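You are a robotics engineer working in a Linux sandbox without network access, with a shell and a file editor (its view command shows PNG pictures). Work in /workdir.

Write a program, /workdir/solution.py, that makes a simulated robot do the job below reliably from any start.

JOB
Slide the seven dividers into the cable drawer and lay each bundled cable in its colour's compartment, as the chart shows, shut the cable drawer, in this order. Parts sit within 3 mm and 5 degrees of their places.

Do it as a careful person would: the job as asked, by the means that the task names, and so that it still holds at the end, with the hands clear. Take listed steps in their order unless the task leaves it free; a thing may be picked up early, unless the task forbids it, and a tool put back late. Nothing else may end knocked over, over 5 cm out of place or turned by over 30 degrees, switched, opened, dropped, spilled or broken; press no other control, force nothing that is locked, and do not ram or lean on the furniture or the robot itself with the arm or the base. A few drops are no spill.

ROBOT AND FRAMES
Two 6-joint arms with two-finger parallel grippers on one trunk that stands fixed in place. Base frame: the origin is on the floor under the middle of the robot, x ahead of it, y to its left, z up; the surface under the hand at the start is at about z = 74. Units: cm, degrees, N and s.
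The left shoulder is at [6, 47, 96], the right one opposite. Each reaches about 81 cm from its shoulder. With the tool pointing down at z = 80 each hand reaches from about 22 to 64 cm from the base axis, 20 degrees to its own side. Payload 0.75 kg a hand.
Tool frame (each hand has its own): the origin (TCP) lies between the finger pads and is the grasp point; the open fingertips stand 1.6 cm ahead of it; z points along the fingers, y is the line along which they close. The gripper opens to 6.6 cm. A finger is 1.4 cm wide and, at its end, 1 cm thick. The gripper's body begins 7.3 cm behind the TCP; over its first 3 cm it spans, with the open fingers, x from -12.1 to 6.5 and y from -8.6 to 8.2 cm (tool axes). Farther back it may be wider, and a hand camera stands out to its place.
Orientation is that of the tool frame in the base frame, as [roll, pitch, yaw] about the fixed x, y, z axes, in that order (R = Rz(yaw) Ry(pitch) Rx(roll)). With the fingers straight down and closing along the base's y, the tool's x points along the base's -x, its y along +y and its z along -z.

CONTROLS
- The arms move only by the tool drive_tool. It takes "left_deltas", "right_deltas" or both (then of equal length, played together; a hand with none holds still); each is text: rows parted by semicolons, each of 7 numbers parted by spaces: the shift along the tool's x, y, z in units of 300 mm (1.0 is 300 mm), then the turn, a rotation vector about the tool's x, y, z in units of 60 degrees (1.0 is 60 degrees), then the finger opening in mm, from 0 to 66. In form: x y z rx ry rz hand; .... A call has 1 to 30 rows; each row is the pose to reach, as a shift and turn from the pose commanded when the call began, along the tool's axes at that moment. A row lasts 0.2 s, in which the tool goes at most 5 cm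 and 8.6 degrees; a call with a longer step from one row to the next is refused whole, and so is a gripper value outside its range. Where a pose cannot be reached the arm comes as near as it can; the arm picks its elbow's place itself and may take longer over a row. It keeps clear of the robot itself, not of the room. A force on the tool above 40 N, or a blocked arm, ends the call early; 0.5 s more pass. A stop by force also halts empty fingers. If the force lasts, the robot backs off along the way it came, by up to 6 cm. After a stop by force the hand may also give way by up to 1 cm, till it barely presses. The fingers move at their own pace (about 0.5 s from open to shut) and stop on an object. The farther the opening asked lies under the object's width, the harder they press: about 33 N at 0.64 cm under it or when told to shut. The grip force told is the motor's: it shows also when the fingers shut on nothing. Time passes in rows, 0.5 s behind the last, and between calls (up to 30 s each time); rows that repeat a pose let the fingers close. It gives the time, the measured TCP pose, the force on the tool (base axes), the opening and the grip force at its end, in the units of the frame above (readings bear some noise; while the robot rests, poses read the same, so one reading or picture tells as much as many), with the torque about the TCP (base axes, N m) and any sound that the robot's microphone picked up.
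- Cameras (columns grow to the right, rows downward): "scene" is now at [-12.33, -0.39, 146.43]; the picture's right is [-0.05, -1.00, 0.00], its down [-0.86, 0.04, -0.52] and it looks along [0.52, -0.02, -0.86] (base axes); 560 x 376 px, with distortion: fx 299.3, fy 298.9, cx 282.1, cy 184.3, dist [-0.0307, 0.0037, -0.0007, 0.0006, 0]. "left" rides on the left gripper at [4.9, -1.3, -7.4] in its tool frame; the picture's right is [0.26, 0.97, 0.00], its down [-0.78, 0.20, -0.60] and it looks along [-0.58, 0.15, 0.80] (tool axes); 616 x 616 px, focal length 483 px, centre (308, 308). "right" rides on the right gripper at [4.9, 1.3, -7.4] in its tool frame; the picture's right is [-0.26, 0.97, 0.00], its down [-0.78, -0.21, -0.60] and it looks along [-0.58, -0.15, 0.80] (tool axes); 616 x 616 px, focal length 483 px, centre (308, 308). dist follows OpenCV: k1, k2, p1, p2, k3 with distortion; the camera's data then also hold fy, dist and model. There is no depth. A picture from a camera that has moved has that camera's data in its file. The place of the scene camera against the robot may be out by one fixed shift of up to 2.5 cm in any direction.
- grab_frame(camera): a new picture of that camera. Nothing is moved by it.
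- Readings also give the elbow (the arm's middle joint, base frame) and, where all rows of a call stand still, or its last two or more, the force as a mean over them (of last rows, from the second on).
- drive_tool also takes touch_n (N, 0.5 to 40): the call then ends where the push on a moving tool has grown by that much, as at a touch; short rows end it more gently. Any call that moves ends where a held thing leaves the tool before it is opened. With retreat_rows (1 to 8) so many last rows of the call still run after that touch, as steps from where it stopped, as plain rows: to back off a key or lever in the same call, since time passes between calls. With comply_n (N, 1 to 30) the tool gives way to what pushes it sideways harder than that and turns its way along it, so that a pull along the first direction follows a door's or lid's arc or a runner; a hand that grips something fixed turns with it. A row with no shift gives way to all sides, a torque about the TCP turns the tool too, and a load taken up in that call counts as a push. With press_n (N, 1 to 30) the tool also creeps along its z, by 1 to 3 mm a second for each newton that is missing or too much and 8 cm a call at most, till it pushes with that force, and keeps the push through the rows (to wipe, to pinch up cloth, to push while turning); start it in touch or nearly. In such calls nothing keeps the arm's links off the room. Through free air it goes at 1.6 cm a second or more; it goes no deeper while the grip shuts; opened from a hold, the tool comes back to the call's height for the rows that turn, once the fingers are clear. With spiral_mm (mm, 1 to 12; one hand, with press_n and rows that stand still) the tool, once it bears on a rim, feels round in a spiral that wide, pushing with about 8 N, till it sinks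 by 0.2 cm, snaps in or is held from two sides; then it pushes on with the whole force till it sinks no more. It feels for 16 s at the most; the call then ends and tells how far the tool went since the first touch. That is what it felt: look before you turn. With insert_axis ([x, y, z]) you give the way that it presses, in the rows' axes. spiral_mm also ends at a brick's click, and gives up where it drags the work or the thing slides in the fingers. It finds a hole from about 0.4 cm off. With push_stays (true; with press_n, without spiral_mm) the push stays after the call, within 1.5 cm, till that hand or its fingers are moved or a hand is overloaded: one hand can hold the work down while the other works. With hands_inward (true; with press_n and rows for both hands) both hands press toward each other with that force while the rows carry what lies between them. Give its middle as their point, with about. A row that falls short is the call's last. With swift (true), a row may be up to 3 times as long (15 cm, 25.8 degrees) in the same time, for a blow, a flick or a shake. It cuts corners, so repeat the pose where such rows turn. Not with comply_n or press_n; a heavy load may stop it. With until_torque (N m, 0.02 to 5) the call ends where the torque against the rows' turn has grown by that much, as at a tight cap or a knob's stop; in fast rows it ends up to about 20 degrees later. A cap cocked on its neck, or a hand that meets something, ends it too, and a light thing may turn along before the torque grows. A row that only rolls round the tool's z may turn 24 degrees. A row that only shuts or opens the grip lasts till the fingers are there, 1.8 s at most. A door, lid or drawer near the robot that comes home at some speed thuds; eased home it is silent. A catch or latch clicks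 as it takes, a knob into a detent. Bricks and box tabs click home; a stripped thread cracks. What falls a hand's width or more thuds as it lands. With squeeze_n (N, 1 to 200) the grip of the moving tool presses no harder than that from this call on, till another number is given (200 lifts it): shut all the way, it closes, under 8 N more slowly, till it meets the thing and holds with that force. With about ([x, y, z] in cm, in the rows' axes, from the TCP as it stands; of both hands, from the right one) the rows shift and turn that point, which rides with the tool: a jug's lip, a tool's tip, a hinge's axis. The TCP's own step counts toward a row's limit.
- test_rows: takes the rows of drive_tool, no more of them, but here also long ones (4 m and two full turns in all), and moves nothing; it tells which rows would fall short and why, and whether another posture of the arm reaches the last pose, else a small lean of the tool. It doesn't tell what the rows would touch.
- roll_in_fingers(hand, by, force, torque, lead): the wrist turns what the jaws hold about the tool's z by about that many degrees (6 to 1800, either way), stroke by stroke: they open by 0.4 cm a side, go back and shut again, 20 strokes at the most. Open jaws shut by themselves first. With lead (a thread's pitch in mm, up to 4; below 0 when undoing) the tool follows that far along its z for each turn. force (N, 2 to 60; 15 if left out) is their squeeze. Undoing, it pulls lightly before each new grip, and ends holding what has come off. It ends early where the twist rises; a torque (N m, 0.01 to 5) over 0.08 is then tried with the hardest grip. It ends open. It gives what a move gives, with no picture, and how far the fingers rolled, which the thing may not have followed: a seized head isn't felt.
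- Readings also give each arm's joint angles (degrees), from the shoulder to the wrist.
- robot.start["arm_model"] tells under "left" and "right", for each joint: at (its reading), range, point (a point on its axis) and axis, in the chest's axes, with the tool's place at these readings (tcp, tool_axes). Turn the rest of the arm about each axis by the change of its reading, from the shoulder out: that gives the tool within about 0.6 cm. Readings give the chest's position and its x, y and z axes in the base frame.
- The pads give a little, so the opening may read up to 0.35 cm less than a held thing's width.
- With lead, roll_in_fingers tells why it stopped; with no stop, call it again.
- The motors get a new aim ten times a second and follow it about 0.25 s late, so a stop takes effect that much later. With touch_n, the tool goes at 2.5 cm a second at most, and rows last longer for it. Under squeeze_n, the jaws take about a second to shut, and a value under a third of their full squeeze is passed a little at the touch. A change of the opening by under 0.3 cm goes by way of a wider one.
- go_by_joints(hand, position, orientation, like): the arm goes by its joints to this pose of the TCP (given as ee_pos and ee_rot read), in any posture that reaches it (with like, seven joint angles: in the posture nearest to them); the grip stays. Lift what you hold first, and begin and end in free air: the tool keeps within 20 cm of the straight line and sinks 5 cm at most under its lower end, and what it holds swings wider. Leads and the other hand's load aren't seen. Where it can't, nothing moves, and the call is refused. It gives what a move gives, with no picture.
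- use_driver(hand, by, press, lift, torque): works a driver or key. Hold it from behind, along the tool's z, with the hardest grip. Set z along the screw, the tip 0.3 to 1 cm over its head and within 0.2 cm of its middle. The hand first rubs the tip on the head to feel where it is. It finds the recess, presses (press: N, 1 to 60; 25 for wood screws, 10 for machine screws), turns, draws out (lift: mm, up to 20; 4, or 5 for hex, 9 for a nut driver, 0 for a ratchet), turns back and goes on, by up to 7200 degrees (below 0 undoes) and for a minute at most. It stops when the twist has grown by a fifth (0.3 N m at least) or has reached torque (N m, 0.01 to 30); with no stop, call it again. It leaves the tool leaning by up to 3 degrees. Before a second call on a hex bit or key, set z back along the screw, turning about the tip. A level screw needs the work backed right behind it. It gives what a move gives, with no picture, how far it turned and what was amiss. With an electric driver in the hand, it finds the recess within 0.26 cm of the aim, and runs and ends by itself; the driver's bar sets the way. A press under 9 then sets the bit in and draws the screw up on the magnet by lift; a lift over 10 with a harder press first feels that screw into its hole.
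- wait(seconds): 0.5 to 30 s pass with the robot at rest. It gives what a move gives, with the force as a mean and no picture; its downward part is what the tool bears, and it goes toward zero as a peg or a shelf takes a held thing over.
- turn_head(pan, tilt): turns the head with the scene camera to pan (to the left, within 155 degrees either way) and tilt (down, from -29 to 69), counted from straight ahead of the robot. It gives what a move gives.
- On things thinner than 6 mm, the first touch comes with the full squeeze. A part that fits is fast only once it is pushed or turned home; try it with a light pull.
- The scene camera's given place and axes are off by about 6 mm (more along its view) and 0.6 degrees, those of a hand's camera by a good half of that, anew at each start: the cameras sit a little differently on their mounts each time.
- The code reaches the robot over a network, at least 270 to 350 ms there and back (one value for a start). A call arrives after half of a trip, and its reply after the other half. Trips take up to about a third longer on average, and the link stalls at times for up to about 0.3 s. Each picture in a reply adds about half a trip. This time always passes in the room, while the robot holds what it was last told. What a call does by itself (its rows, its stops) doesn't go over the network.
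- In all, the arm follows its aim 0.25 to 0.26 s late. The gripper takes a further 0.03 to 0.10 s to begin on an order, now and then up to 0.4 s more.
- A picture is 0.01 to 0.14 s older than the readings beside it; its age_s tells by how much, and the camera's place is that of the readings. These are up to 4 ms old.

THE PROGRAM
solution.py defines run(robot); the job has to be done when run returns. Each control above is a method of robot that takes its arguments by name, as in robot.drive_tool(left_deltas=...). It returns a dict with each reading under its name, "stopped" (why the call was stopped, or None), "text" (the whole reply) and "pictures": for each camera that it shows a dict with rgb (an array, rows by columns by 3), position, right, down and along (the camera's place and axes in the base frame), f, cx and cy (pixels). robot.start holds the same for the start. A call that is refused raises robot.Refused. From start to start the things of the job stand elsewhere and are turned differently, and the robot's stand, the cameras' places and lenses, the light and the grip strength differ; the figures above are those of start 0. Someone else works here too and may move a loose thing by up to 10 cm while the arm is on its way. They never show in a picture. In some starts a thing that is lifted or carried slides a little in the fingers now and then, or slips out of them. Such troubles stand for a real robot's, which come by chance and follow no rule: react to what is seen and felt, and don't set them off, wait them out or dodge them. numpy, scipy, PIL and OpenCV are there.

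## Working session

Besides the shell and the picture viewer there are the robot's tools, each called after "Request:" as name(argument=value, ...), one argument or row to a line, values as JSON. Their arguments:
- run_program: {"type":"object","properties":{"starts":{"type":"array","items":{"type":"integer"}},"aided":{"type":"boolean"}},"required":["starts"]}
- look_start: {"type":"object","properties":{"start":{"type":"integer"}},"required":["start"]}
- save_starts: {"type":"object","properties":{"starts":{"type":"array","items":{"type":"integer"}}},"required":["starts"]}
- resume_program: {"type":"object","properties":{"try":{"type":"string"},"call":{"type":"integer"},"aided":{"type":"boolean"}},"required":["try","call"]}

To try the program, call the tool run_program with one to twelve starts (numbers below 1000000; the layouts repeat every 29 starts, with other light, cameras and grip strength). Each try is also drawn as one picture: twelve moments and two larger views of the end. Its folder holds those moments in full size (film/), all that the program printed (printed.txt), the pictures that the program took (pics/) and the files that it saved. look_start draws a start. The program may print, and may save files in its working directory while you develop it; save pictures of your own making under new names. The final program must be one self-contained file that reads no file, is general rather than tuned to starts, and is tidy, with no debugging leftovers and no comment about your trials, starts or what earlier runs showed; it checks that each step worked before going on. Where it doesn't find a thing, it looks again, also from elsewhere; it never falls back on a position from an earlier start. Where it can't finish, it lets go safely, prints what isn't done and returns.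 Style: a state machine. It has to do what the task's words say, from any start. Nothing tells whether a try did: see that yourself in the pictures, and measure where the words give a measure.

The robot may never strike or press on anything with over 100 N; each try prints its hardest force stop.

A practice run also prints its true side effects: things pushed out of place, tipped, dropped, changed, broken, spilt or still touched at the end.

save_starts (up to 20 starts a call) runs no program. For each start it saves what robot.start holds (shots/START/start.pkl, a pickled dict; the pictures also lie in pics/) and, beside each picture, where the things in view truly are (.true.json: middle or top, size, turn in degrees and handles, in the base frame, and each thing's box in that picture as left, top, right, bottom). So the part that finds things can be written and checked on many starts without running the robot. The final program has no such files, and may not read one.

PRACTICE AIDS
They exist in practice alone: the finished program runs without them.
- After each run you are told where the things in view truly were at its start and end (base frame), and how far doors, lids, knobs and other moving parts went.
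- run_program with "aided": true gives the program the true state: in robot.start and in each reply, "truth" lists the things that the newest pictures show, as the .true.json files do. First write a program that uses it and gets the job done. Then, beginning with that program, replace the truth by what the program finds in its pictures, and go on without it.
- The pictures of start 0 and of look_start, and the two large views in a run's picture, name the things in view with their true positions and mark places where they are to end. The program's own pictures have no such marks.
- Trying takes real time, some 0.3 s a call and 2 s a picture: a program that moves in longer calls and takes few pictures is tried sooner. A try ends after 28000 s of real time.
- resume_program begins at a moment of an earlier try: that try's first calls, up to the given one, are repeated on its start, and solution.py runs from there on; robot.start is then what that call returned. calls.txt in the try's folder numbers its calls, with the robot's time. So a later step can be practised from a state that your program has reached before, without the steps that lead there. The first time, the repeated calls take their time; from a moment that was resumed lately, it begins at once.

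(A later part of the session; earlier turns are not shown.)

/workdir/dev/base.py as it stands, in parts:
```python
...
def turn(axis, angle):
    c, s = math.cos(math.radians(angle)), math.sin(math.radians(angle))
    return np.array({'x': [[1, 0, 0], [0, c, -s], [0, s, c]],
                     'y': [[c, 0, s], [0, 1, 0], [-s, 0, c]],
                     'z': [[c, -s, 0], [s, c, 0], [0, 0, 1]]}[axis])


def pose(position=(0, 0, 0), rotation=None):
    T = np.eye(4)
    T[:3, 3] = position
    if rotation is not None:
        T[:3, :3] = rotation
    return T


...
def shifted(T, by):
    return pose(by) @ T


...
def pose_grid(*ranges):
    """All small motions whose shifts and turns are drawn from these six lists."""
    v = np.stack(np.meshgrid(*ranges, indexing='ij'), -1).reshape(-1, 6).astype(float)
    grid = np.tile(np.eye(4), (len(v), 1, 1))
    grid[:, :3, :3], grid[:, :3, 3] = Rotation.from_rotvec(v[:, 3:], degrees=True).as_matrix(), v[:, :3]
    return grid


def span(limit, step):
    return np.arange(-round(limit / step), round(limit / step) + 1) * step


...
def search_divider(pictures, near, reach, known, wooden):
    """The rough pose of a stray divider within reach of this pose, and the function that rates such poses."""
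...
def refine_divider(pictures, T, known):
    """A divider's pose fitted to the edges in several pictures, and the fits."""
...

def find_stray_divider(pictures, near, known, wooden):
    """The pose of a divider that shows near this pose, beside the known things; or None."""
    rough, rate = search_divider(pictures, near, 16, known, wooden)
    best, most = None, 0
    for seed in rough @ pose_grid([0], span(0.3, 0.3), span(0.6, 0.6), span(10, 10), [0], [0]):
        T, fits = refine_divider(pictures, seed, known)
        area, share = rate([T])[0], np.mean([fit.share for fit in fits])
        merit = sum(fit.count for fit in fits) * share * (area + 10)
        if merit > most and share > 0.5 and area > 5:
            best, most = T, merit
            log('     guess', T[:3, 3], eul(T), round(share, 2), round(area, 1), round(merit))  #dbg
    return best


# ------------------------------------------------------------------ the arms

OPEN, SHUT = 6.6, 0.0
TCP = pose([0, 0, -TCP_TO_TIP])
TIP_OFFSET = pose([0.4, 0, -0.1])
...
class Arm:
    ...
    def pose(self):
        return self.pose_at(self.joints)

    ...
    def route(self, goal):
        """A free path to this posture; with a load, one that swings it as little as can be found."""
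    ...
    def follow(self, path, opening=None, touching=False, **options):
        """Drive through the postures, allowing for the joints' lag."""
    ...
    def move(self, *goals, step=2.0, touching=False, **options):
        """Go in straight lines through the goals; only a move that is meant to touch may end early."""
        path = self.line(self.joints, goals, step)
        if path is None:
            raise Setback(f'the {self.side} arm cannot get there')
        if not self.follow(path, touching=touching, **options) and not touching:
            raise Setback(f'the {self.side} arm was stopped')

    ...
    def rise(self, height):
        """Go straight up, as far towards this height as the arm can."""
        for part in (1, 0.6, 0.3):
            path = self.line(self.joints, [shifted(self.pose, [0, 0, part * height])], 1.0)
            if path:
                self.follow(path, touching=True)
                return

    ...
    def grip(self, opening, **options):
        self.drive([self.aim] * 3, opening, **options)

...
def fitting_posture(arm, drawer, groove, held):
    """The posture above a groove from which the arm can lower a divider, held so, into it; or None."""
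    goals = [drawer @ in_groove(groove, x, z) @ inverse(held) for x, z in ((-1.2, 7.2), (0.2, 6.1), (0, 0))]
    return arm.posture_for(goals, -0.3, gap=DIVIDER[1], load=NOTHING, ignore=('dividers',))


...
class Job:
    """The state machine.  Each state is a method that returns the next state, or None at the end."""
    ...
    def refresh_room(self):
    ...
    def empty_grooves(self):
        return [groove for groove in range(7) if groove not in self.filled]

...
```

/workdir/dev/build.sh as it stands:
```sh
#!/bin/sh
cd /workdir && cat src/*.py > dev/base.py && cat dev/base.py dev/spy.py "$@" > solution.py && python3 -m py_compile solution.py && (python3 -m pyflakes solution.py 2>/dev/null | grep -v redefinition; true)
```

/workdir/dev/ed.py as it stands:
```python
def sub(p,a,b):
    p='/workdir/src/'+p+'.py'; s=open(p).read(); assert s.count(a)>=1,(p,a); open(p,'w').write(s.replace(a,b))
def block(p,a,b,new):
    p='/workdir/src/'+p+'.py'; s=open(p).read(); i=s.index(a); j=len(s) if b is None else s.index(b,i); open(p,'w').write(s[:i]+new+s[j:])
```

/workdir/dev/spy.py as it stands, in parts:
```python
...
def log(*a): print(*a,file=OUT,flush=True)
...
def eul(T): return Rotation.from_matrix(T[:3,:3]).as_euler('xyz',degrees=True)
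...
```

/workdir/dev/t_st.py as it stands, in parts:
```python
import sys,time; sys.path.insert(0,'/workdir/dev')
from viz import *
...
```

```bash
cd /workdir; cat > /tmp/e6.py <<'EOF'
import sys; sys.path.insert(0,'/workdir/dev')
from ed import *
block('f_zzz_stray','def find_stray_divider',None,'''def find_stray_divider(pictures, near, known, wooden):
    """The pose of a divider that shows near this pose, beside the known things; or None."""
    best, rate = search_divider(pictures, near, 16, known, wooden)
    most, clear = 0, False
    for nudges in (pose_grid([0], span(0.3, 0.3), span(0.6, 0.6), span(10, 10), [0], [0]),
                   pose_grid(span(0.4, 0.4), [0], span(0.3, 0.3), span(7, 7), [0], [0])):
        for seed in best @ nudges:
            T, fits = refine_divider(pictures, seed, known)
            area, share = rate([T])[0], np.mean([fit.share for fit in fits])
            merit = sum(fit.count for fit in fits) * share * (area + 10)
            if merit > most:
                best, most, clear = T, merit, share > 0.5 and area > 5
                text = ('     guess', T[:3, 3], eul(T), round(share, 2), round(area, 1), round(merit))  #dbg
    log(*text) if most else log('     no guess')  #dbg
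    return best if clear else None


''')
EOF
python3 /tmp/e6.py; cat > dev/x_drop.py <<'EOF'
_lift=Job.lift_divider; _choose=Job.choose; DONE=set()
def lift_divider(self):
    n=len(self.slots)
    if n in DONE: return _lift(self)
    DONE.add(n); arm=self.arm; rnd=np.random.default_rng(int(abs(self.robot.start['left_ee_pos'][0]*1000))+n+SEED); u=rnd.random()
    self.passes,self.stray_waits=0,False; self.refresh_room()
    if u<.35:
        arm.rise(rnd.uniform(2,5)); arm.move(arm.pose@pose(rotation=turn('y',rnd.uniform(-10,10))@turn('x',rnd.uniform(-3,3))),touching=True)
    else:
        _lift(self)
        q=next((q for g in self.empty_grooves() for q in [fitting_posture(arm,self.drawer,g,arm.held)] if q is not None),None)
        if u<.65 or q is None: arm.move(shifted(arm.pose,[rnd.normal(0,1),rnd.normal(0,1.5),rnd.uniform(0,1)]))
        else: path=arm.route(q); arm.follow(path[:max(2,int(len(path)*rnd.uniform(.1,.6)))])
    log('DROP',n,round(u,2),(arm.pose@arm.held)[:3,3]); arm.grip(2.0); arm.grip(0.0); arm.grip(0.0)
def choose(self): return None if len(self.filled)==7 else _choose(self)
Job.lift_divider=lift_divider; Job.choose=choose
MOST_SETBACKS=16; SEED=0
def report(self): print(len(self.filled))
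Job.report=report
EOF
dev/build.sh dev/x_drop.py
```

```text
(no output)
```

Request:
run_program(
  starts=[8,13,24,0],
  aided=true,
)

```text
start 8: the program ran to its end; ended at 1185 s after 414 calls; force stops 2, the hardest at 40 N; side effects: none; picture: runs/025_start8/film.png
truly, at the start (base frame, cm): divider middle [36.3, -20.0, 76.6], turned -97.0 degrees; divider middle [36.0, -23.1, 76.6], turned -97.0 degrees; divider middle [35.6, -26.1, 76.6], turned -97.0 degrees; divider middle [35.2, -29.2, 76.6], turned -97.0 degrees; divider middle [34.8, -32.3, 76.6], turned -97.0 degrees; divider middle [34.5, -35.4, 76.6], turned -97.0 degrees; divider middle [34.1, -38.5, 76.6], turned -97.0 degrees; bundled cable middle [29.9, 13.0, 75.1], turned -131.0 degrees; bundled cable middle [32.0, -10.3, 75.1], turned 28.0 degrees; bundled cable middle [31.0, 49.3, 75.1], turned -6.0 degrees; bundled cable middle [34.0, 2.4, 75.1], turned -1.0 degrees; bundled cable middle [41.9, 15.5, 75.1], turned 137.0 degrees; bundled cable middle [32.6, 31.3, 75.1], turned -5.0 degrees; bundled cable middle [49.8, 38.3, 75.1], turned -113.0 degrees; bundled cable middle [39.4, 25.0, 75.1], turned -2.0 degrees; cable drawer middle [53.4, 3.5, 77.1], slid to 17.0 (shut 0.0, open 17.0)
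truly, at the end (base frame, cm): divider middle [45.8, -19.3, 74.2], turned -8.0 degrees; divider middle [55.1, 15.5, 77.8], turned -90.0 degrees; divider middle [55.1, 21.5, 77.8], turned -90.0 degrees; divider middle [34.2, -29.7, 76.6], turned -97.0 degrees; divider middle [33.8, -32.8, 76.6], turned -97.0 degrees; divider middle [33.5, -35.8, 76.6], turned -97.0 degrees; divider middle [33.1, -38.9, 76.6], turned -97.0 degrees; bundled cable middle [29.9, 13.0, 75.1], turned -131.0 degrees; bundled cable middle [32.0, -10.3, 75.1], turned 28.0 degrees; bundled cable middle [31.0, 49.3, 75.1], turned -6.0 degrees; bundled cable middle [34.0, 2.4, 75.1], turned -1.0 degrees; bundled cable middle [41.9, 15.5, 75.1], turned 137.0 degrees; bundled cable middle [32.6, 31.3, 75.1], turned -5.0 degrees; bundled cable middle [49.8, 38.3, 75.1], turned -113.0 degrees; bundled cable middle [39.4, 25.0, 75.1], turned -2.0 degrees; cable drawer middle [53.4, 3.5, 77.1], slid to 17.0 (shut 0.0, open 17.0)
truly, parts that move: cable drawer slides from 0 (shut) to 170 (open) mm: 170 at the start, 166.8 to 170 on the way, 170 at the end
lift_divider: the right hand lost what it held
lift_divider: the right hand lost what it held
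lift_divider: the right hand lost what it held
lift_divider: the right hand lost what it held
lift_divider: the right hand lost what it held
lift_divider: the right hand lost what it held
hand_over: the right hand lost what it held
lift_divider: the right hand lost what it held
lift_divider: the right hand lost what it held
lift_divider: the right hand lost what it held
lift_divider: the right hand lost what it held
lift_divider: the right hand lost what it held
lift_divider: the right hand lost what it held
lift_divider: the right hand lost what it held
survey: the right hand lost what it held
lift_divider: the right hand lost what it held
give_up: the right hand lost what it held
2

start 13: the program ran to its end; ended at 2238 s after 915 calls; force stops 0; side effects: none; picture: runs/025_start13/film.png
truly, at the start (base frame, cm): divider middle [42.4, -36.9, 76.6], turned -85.0 degrees; divider middle [42.7, -40.0, 76.6], turned -85.0 degrees; divider middle [43.0, -43.1, 76.6], turned -85.0 degrees; divider middle [43.3, -46.1, 76.6], turned -85.0 degrees; divider middle [43.6, -49.2, 76.6], turned -85.0 degrees; divider middle [43.8, -52.3, 76.6], turned -85.0 degrees; divider middle [44.1, -55.4, 76.6], turned -85.0 degrees; bundled cable middle [41.5, -6.9, 75.1], turned -60.0 degrees; bundled cable middle [42.5, -28.8, 75.1], turned -21.0 degrees; bundled cable middle [41.8, 35.6, 75.1], turned -169.0 degrees; bundled cable middle [34.8, -19.0, 75.1], turned -8.0 degrees; bundled cable middle [30.1, 7.2, 75.1], turned 82.0 degrees; bundled cable middle [51.2, 26.1, 75.1], turned -22.0 degrees; bundled cable middle [36.9, 5.4, 75.1], turned -80.0 degrees; bundled cable middle [47.5, 10.4, 75.1], turned 101.0 degrees; cable drawer middle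 [58.4, -11.5, 77.1], slid to 17.0 (shut 0.0, open 17.0)
truly, at the end (base frame, cm): 
truly, parts that move: cable drawer slides from 0 (shut) to 170 (open) mm: 170 at the start, 160.2 to 170 on the way, 168.6 at the end
lift_divider: the right hand lost what it held
fit_divider: the divider does not enter its groove
reopen: the drawer has not come fully open
lift_divider: the right hand lost what it held
take_stray: the fingers missed the divider
lift_divider: the right hand lost what it held
lift_divider: the right hand lost what it held
lift_divider: the right hand lost what it held
lift_divider: the right hand lost what it held
lift_divider: the right hand lost what it held
hand_over: neither hand gets a grip that suits a groove
hand_over: neither hand gets a grip that suits a groove
hand_over: neither hand gets a grip that suits a groove
hand_over: neither hand gets a grip that suits a groove
hand_over: neither hand gets a grip that suits a groove
hand_over: neither hand gets a grip that suits a groove
6

start 24: the program ran to its end; ended at 710 s after 264 calls; force stops 1, the hardest at 40 N; side effects: none; picture: runs/025_start24/film.png
truly, at the start (base frame, cm): divider middle [40.5, -14.4, 76.6], turned -74.0 degrees; divider middle [41.4, -17.4, 76.6], turned -74.0 degrees; divider middle [42.2, -20.4, 76.6], turned -74.0 degrees; divider middle [43.1, -23.3, 76.6], turned -74.0 degrees; divider middle [44.0, -26.3, 76.6], turned -74.0 degrees; divider middle [44.9, -29.3, 76.6], turned -74.0 degrees; divider middle [45.7, -32.2, 76.6], turned -74.0 degrees; bundled cable middle [39.4, 10.4, 75.1], turned -170.0 degrees; bundled cable middle [38.5, -5.7, 75.1], turned -173.0 degrees; bundled cable middle [43.6, 34.3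, 75.1], turned 25.0 degrees; bundled cable middle [39.7, 0.6, 75.1], turned 176.0 degrees; bundled cable middle [37.5, 21.5, 75.1], turned 19.0 degrees; bundled cable middle [55.2, 41.5, 75.1], turned -139.0 degrees; bundled cable middle [49.5, -5.0, 75.1], turned -87.0 degrees; bundled cable middle [47.8, 19.4, 75.1], turned -88.0 degrees; cable drawer middle [58.4, 8.5, 77.1], slid to 17.0 (shut 0.0, open 17.0)
truly, at the end (base frame, cm): divider middle [46.7, -3.0, 76.2], turned 0.0 degrees; divider middle [41.4, -17.5, 76.6], turned -73.0 degrees; divider middle [42.2, -20.4, 76.6], turned -73.0 degrees; divider middle [43.1, -23.4, 76.6], turned -73.0 degrees; divider middle [44.0, -26.4, 76.6], turned -73.0 degrees; divider middle [44.9, -29.4, 76.6], turned -73.0 degrees; divider middle [45.8, -32.3, 76.6], turned -73.0 degrees; bundled cable middle [39.3, 10.5, 75.1], turned -172.0 degrees; bundled cable middle [38.5, -5.7, 75.1], turned -173.0 degrees; bundled cable middle [43.6, 34.3, 75.1], turned 25.0 degrees; bundled cable middle [39.5, 0.2, 75.1], turned 168.0 degrees; bundled cable middle [37.5, 21.5, 75.1], turned 19.0 degrees; bundled cable middle [55.2, 41.5, 75.1], turned -139.0 degrees; bundled cable middle [46.5, -4.9, 75.1], turned -74.0 degrees; bundled cable middle [47.8, 19.4, 75.1], turned -88.0 degrees; cable drawer middle [59.0, 8.5, 77.1], slid to 16.34 (shut 0.0, open 17.0)
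truly, parts that move: cable drawer slides from 0 (shut) to 170 (open) mm: 170 at the start, 135.9 to 170 on the way, 163.4 at the end
lift_divider: the right hand lost what it held
hand_over: the left hand lost what it held
reopen: the drawer has not come fully open
reopen: the drawer has not come fully open
reopen: the drawer has not come fully open
reopen: the drawer has not come fully open
reopen: the drawer has not come fully open
take_stray: the fingers missed the divider
reopen: the drawer has not come fully open
reopen: the drawer has not come fully open
reopen: the drawer has not come fully open
reopen: the drawer has not come fully open
reopen: the drawer has not come fully open
reopen: the drawer has not come fully open
reopen: the drawer has not come fully open
reopen: the drawer has not come fully open
0

start 0: the program ran to its end; ended at 914 s after 336 calls; force stops 1, the hardest at 40 N; side effects: divider is still touched; picture: runs/025_start0/film.png
truly, at the start (base frame, cm): divider middle [35.3, -31.3, 76.6], turned -68.0 degrees; divider middle [36.5, -34.1, 76.6], turned -68.0 degrees; divider middle [37.7, -37.0, 76.6], turned -68.0 degrees; divider middle [38.9, -39.9, 76.6], turned -68.0 degrees; divider middle [40.1, -42.7, 76.6], turned -68.0 degrees; divider middle [41.2, -45.6, 76.6], turned -68.0 degrees; divider middle [42.4, -48.4, 76.6], turned -68.0 degrees; bundled cable middle [43.8, -2.3, 75.1], turned 103.0 degrees; bundled cable middle [37.0, -24.3, 75.1], turned 7.0 degrees; bundled cable middle [33.8, 38.1, 75.1], turned -102.0 degrees; bundled cable middle [36.1, -15.2, 75.1], turned 168.0 degrees; bundled cable middle [36.0, 8.8, 75.1], turned -168.0 degrees; bundled cable middle [42.5, 22.7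, 75.1], turned -152.0 degrees; bundled cable middle [29.9, -2.6, 75.1], turned -70.0 degrees; bundled cable middle [45.7, 41.1, 75.1], turned 167.0 degrees; cable drawer middle [53.4, -6.5, 77.1], slid to 17.0 (shut 0.0, open 17.0)
truly, at the end (base frame, cm): divider middle [55.2, -0.5, 77.8], turned -90.0 degrees; divider middle [55.2, 11.5, 77.8], turned 90.0 degrees; divider middle [55.7, 9.3, 78.0], turned 180.0 degrees; divider middle [34.1, 1.4, 87.7], turned -160.0 degrees; divider middle [39.7, -41.7, 76.6], turned -68.0 degrees; divider middle [40.8, -44.5, 76.6], turned -68.0 degrees; divider middle [41.9, -47.3, 76.6], turned -68.0 degrees; bundled cable middle [43.8, -2.3, 75.1], turned 103.0 degrees; bundled cable middle [37.0, -24.3, 75.1], turned 7.0 degrees; bundled cable middle [33.8, 38.1, 75.1], turned -102.0 degrees; bundled cable middle [36.1, -15.2, 75.1], turned 168.0 degrees; bundled cable middle [36.0, 8.8, 75.1], turned -168.0 degrees; bundled cable middle [42.5, 22.7, 75.1], turned -152.0 degrees; bundled cable middle [29.9, -2.6, 75.1], turned -70.0 degrees; bundled cable middle [45.7, 41.1, 75.1], turned 167.0 degrees; cable drawer middle [53.4, -6.5, 77.1], slid to 17.0 (shut 0.0, open 17.0)
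truly, parts that move: cable drawer slides from 0 (shut) to 170 (open) mm: 170 at the start, 170 to 170 on the way, 170 at the end
lift_divider: the right hand lost what it held
lift_divider: the right hand lost what it held
lift_divider: the right hand lost what it held
fit_divider: the left arm cannot get there
hand_over: no divider is where it was expected
hand_over: no divider is where it was expected
hand_over: neither hand gets a grip that suits a groove
hand_over: no divider is where it was expected
hand_over: no divider is where it was expected
hand_over: no divider is where it was expected
hand_over: no divider is where it was expected
hand_over: neither hand gets a grip that suits a groove
hand_over: no divider is where it was expected
hand_over: no divider is where it was expected
hand_over: no divider is where it was expected
hand_over: no divider is where it was expected
give_up: there is no room to put anything down
2
```

```bash
cd /workdir; cat > dev/lg.sh <<'EOF'
#!/bin/sh
# lg.sh run from to : condensed log
grep -v -E "^  (cable|neutrals|depth|chart|drawer|calibrated|track)|^  rack \[|^(choose|calibrate|survey|recover|leave_divider|lift_divider|carry_divider) |^    seat" /workdir/runs/$1/log.txt | sed -E 's/ +/ /g; s/\[ /[/g; s/ \]/]/g; s/array//g; s/drive_tool 0\] //; s/\(the readings.*//; s/; the commanded.*//' | cut -c1-${4:-170} | sed -n "$2,$3p"
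EOF
chmod +x dev/lg.sh; dev/lg.sh 025_start8 1 400 | grep -v "^ sight\|^ held" | head -110
```

```text
take_divider 29 71.8
 rack 0 [0. 0. 0.] 0.57 true [0.1 0.02 0. 0.87]
 take 33 [-0.01 0.05 0.08 -1.48 -0.13 0.92] 277 0.85 true [0.11 -0.03 -0.08 -0.06]
 hand [-0.2 -0.02 0.07 0.24 -0.31 0.19]
 gap 0.28 0.4
DROP 6 0.89 [41.94 -10.92 88.55]
SETBACK lift_divider the right hand lost what it held 41
find_stray 46 107.6
 guess [41.92 -21.11 74.2] [-91.58 0.8 102.64] 0.86 40.8 19162
 STRAY 52 [41.92 -21.11 74.2] [-91.58 0.8 102.64] true (([44.7, -19.9, 74.2]), ([0.1 , 0.02, 0.]), -164.0, 90, [74.0, 74.4])
take_stray 52 127.4
take_divider 52 127.4
 rack 1 [0.2 -0.2 1.] 0.58 true [0.04 0.19 0. -0.13]
 take 56 [-0.06 0.22 0. -0.36 -0.31 -0.32] 296 0.89 true [0.11 -0.03 -0. 0.18]
 hand [-0.08 0.06 0.04 -0.18 -0.18 0.2]
 gap 0.26 0.4
DROP 5 0.42 [33.08 -23.18 82.46]
SETBACK lift_divider the right hand lost what it held 63
find_stray 69 170.0
 guess [41.87 -21.12 74.34] [90.5 -0.52 -77.55] 0.73 43.5 22122
 STRAY 75 [41.87 -21.12 74.34] [90.5 -0.52 -77.55] true (([44.7, -19.9, 74.2]), ([0.15, 0.04, -0.14]), -164.0, 90, [74.0, 74.4])
take_stray 75 188.8
take_divider 75 188.8
 rack 2 [0. 0. -1.] 0.66 true [0.06 0.18 0. 0.87]
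 take 79 [0.01 0.18 -0.11 -0.38 0.62 0.72] 297 0.83 true [0.04 0. 0.11 0.15]
 hand [-0.12 0.1 0.02 -0.33 -0.15 0.3]
 gap 0.27 0.4
DROP 4 0.5 [33.65 -28.02 82.14]
SETBACK lift_divider the right hand lost what it held 86
find_stray 92 228.6
 guess [41.94 -21.14 74.28] [91.35 -0.32 -77.43] 0.78 41.5 21116
 STRAY 98 [41.94 -21.14 74.28] [91.35 -0.32 -77.43] true (([44.7, -19.9, 74.2]), ([0.08, 0.06, -0.08]), -164.0, 90, [74.0, 74.4])
take_stray 98 247.2
 stray grip right [-5.3 -0.45 -0.01 -0. 125.77 128.77] 4.008319924160881
 hand [-0.29 0.03 0.69 -0.19 -0.4 -0.09] [-5. -3.1 10.4]
 gap 3.87 4.008319924160881
 !! 104 drive_tool 9] stopped in row 6 (right hand): the held thing left the tool
SETBACK lift_divider the right hand lost what it held 104
find_stray 110 281.4
 guess [42.39 -21. 74.32] [-91.76 0.03 104.4] 0.69 43.9 19001
 STRAY 116 [42.39 -21. 74.32] [-91.76 0.03 104.4] true (([45.2, -19.8, 74.2]), ([0.13, 0.01, -0.12]), -142.0, 90, [74.0, 74.4])
take_stray 116 299.7
 stray grip right [-5.3 -0.44 -0.01 20.86 114.72 118.31] 4.010415158642772
 hand [-0.54 -0.44 0.79 0.74 -0.71 0.35] [4.3 2.8 11.5]
 gap 3.9 4.010415158642772
 !! 122 drive_tool 9] stopped in row 7 (right hand): the held thing left the tool
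SETBACK lift_divider the right hand lost what it held 122
find_stray 128 337.7
 guess [33.98 -25.08 76.67] [88.2 -1.81 144.72] 0.83 41.4 19774
 STRAY 134 [33.98 -25.08 76.67] [88.2 -1.81 144.72] true (([36.9, -24. , 76.3]), ([0.23, -0.09, -0.37]), -97.0, 86, [75.6, 76.9])
take_stray 134 358.0
 stray grip right [-1.5 0.44 0.01 -8.47 125. -121.12] 4.010612459824174
 hand [0.4 -0.09 0.88 0.41 0.07 0.52] [1.7 0.5 4.9]
 gap 3.86 4.010612459824174
hand_over 141 384.2
 pass right [31.57 0. 86.] [-60. 0. -90.] [70.67 38.81 74.43 -34.19 61.75 -0.86]
 take 146 [-0.32 0.2 0.17 -0.25 0.25 0.82] 427 0.9 true [0.24 0. 0.04 -0.18]
 take 148 [0.03 -0.08 -0.01 0.1 0.3 0.02] 256 0.91 true [0.21 0.08 0.05 0.07]
 hand [-0.12 -0.14 -0.07 0.13 0.21 0.02]
 gap 0.28 0.4
fit_divider 155 422.8
check_divider 171 446.3
 DIVIDER 0 left [0.05 0.04] true [0. 0. 0. 0. 0.]
find_stray 173 449.0
 guess [56.58 31.91 80.73] [114.58 -22.41 -140.15] 0.03 5.0 10
 guess [34.3 -21.72 76.46] [-87.97 -1.23 -11.09] 0.57 48.2 13883
 STRAY 188 [34.3 -21.72 76.46] [-87.97 -1.23 -11.09] true (([35.2, -20.2, 76.]), ([-1.78, 0.35, -0.46]), 84.0, 90, [75.8, 76.2])
take_stray 188 496.3
 stray grip right [-3. -0.43 0.02 8.45 125.22 120.87] 4.011646847226489
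 hand [-0.05 -0.07 0.94 0.32 -0.47 0.31] [-1.3 -0.7 8.5]
 gap 3.89 4.011646847226489
hand_over 195 520.5
 pass right [31.57 0. 86.] [-60. -20. -30.] [63.47 29.97 88.03 -15.75 36.78 -78.57]
 take 200 [-0.27 0.11 0.13 -0.61 0.25 0.94] 408 0.86 true [0.28 -0.02 -0.13 -31.55]
 take 202 [0.09 -0.03 -0.01 0.27 -0.1 0.02] 298 0.89 true [0.19 0. -0.12 -31.66]
 hand [0.04 -0.14 0.03 0.34 0.27 -0.39]
 gap 0.29 0.4
fit_divider 210 560.8
check_divider 222 579.8
 DIVIDER 1 left [0.02 0.04] true [0. 0. 0. 0. 0.]
find_stray 224 582.3
 guess [61.98 32.07 74.35] [88.67 -3.39 34.31] 0.18 5.7 49
 guess [42.56 -20.89 74.34] [-91.64 -0.27 103.98] 0.8 42.9 24544
 STRAY 239 [42.56 -20.89 74.34] [-91.64 -0.27 103.98] true (([45.4, -19.6, 74.2]), ([0.16, 0.1 , -0.14]), 104.0, 90, [74.0, 74.4])
take_stray 239 624.6
 stray grip right [-5.3 -0.44 -0.01 8.74 121.4 124.94] 4.009832307275613
 hand [0.15 -0.03 0.66 0.14 -0.39 0.38] [-4.9 -2.7 13.]
 gap 3.88 4.009832307275613
 !! 245 drive_tool 9] stopped in row 6 (right hand): the held thing left the tool
SETBACK lift_divider the right hand lost what it held 245
find_stray 251 659.9
 guess [42.74 -20.81 74.34] [-91.45 -0.49 102.91] 0.77 41.4 21502
 STRAY 257 [42.74 -20.81 74.34] [-91.45 -0.49 102.91] true (([45.5, -19.6, 74.2]), ([0.08, 0.02, -0.14]), 13.0, 90, [74.0, 74.4])
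take_stray 257 677.8
 stray grip right [-5.3 -0.45 -0.01 8.72 121.61 124.72] 4.008826491322455
 hand [-0.04 -0. 0.63 -0.24 -0.68 0.21] [-9.7 -5.7 13.4]
 gap 3.88 4.008826491322455
 !! 263 drive_tool 9] stops so far: 1, the hardest at 40 N stopped in row 6 (right hand): the force on the tool passed its limit at 40 N 
 not seen
hand_over 264 699.3
 pass right [31.57 0. 86.] [-30. 20. -60.] [58.65 28.15 121.81 15.99 -36.13 -68.62]
SETBACK hand_over the right hand lost what it held 265
find_stray 271 718.3
 guess [42.37 -20.71 74.45] [-92.26 0.1 101.7] 0.52 22.6 4199
 STRAY 277 [42.37 -20.71 74.45] [-92.26 0.1 101.7] true (([45.1, -19.7, 74.2]), ([0.05, -0.17, -0.25]), 11.0, 90, [74.0, 74.4])
take_stray 277 736.6
 stray grip right [-5.3 -0.42 -0.02 -0. 124.74 129.77] 4.01267283029746
 hand [0.06 0.12 0.81 -0.26 -0.05 0.04] [-5.4 -3.8 12.4]
 gap 3.89 4.01267283029746
 !! 284 drive_tool 9] stops so far: 1, the hardest at 40 N stopped in row 6 (right hand): the held thing left the tool
```

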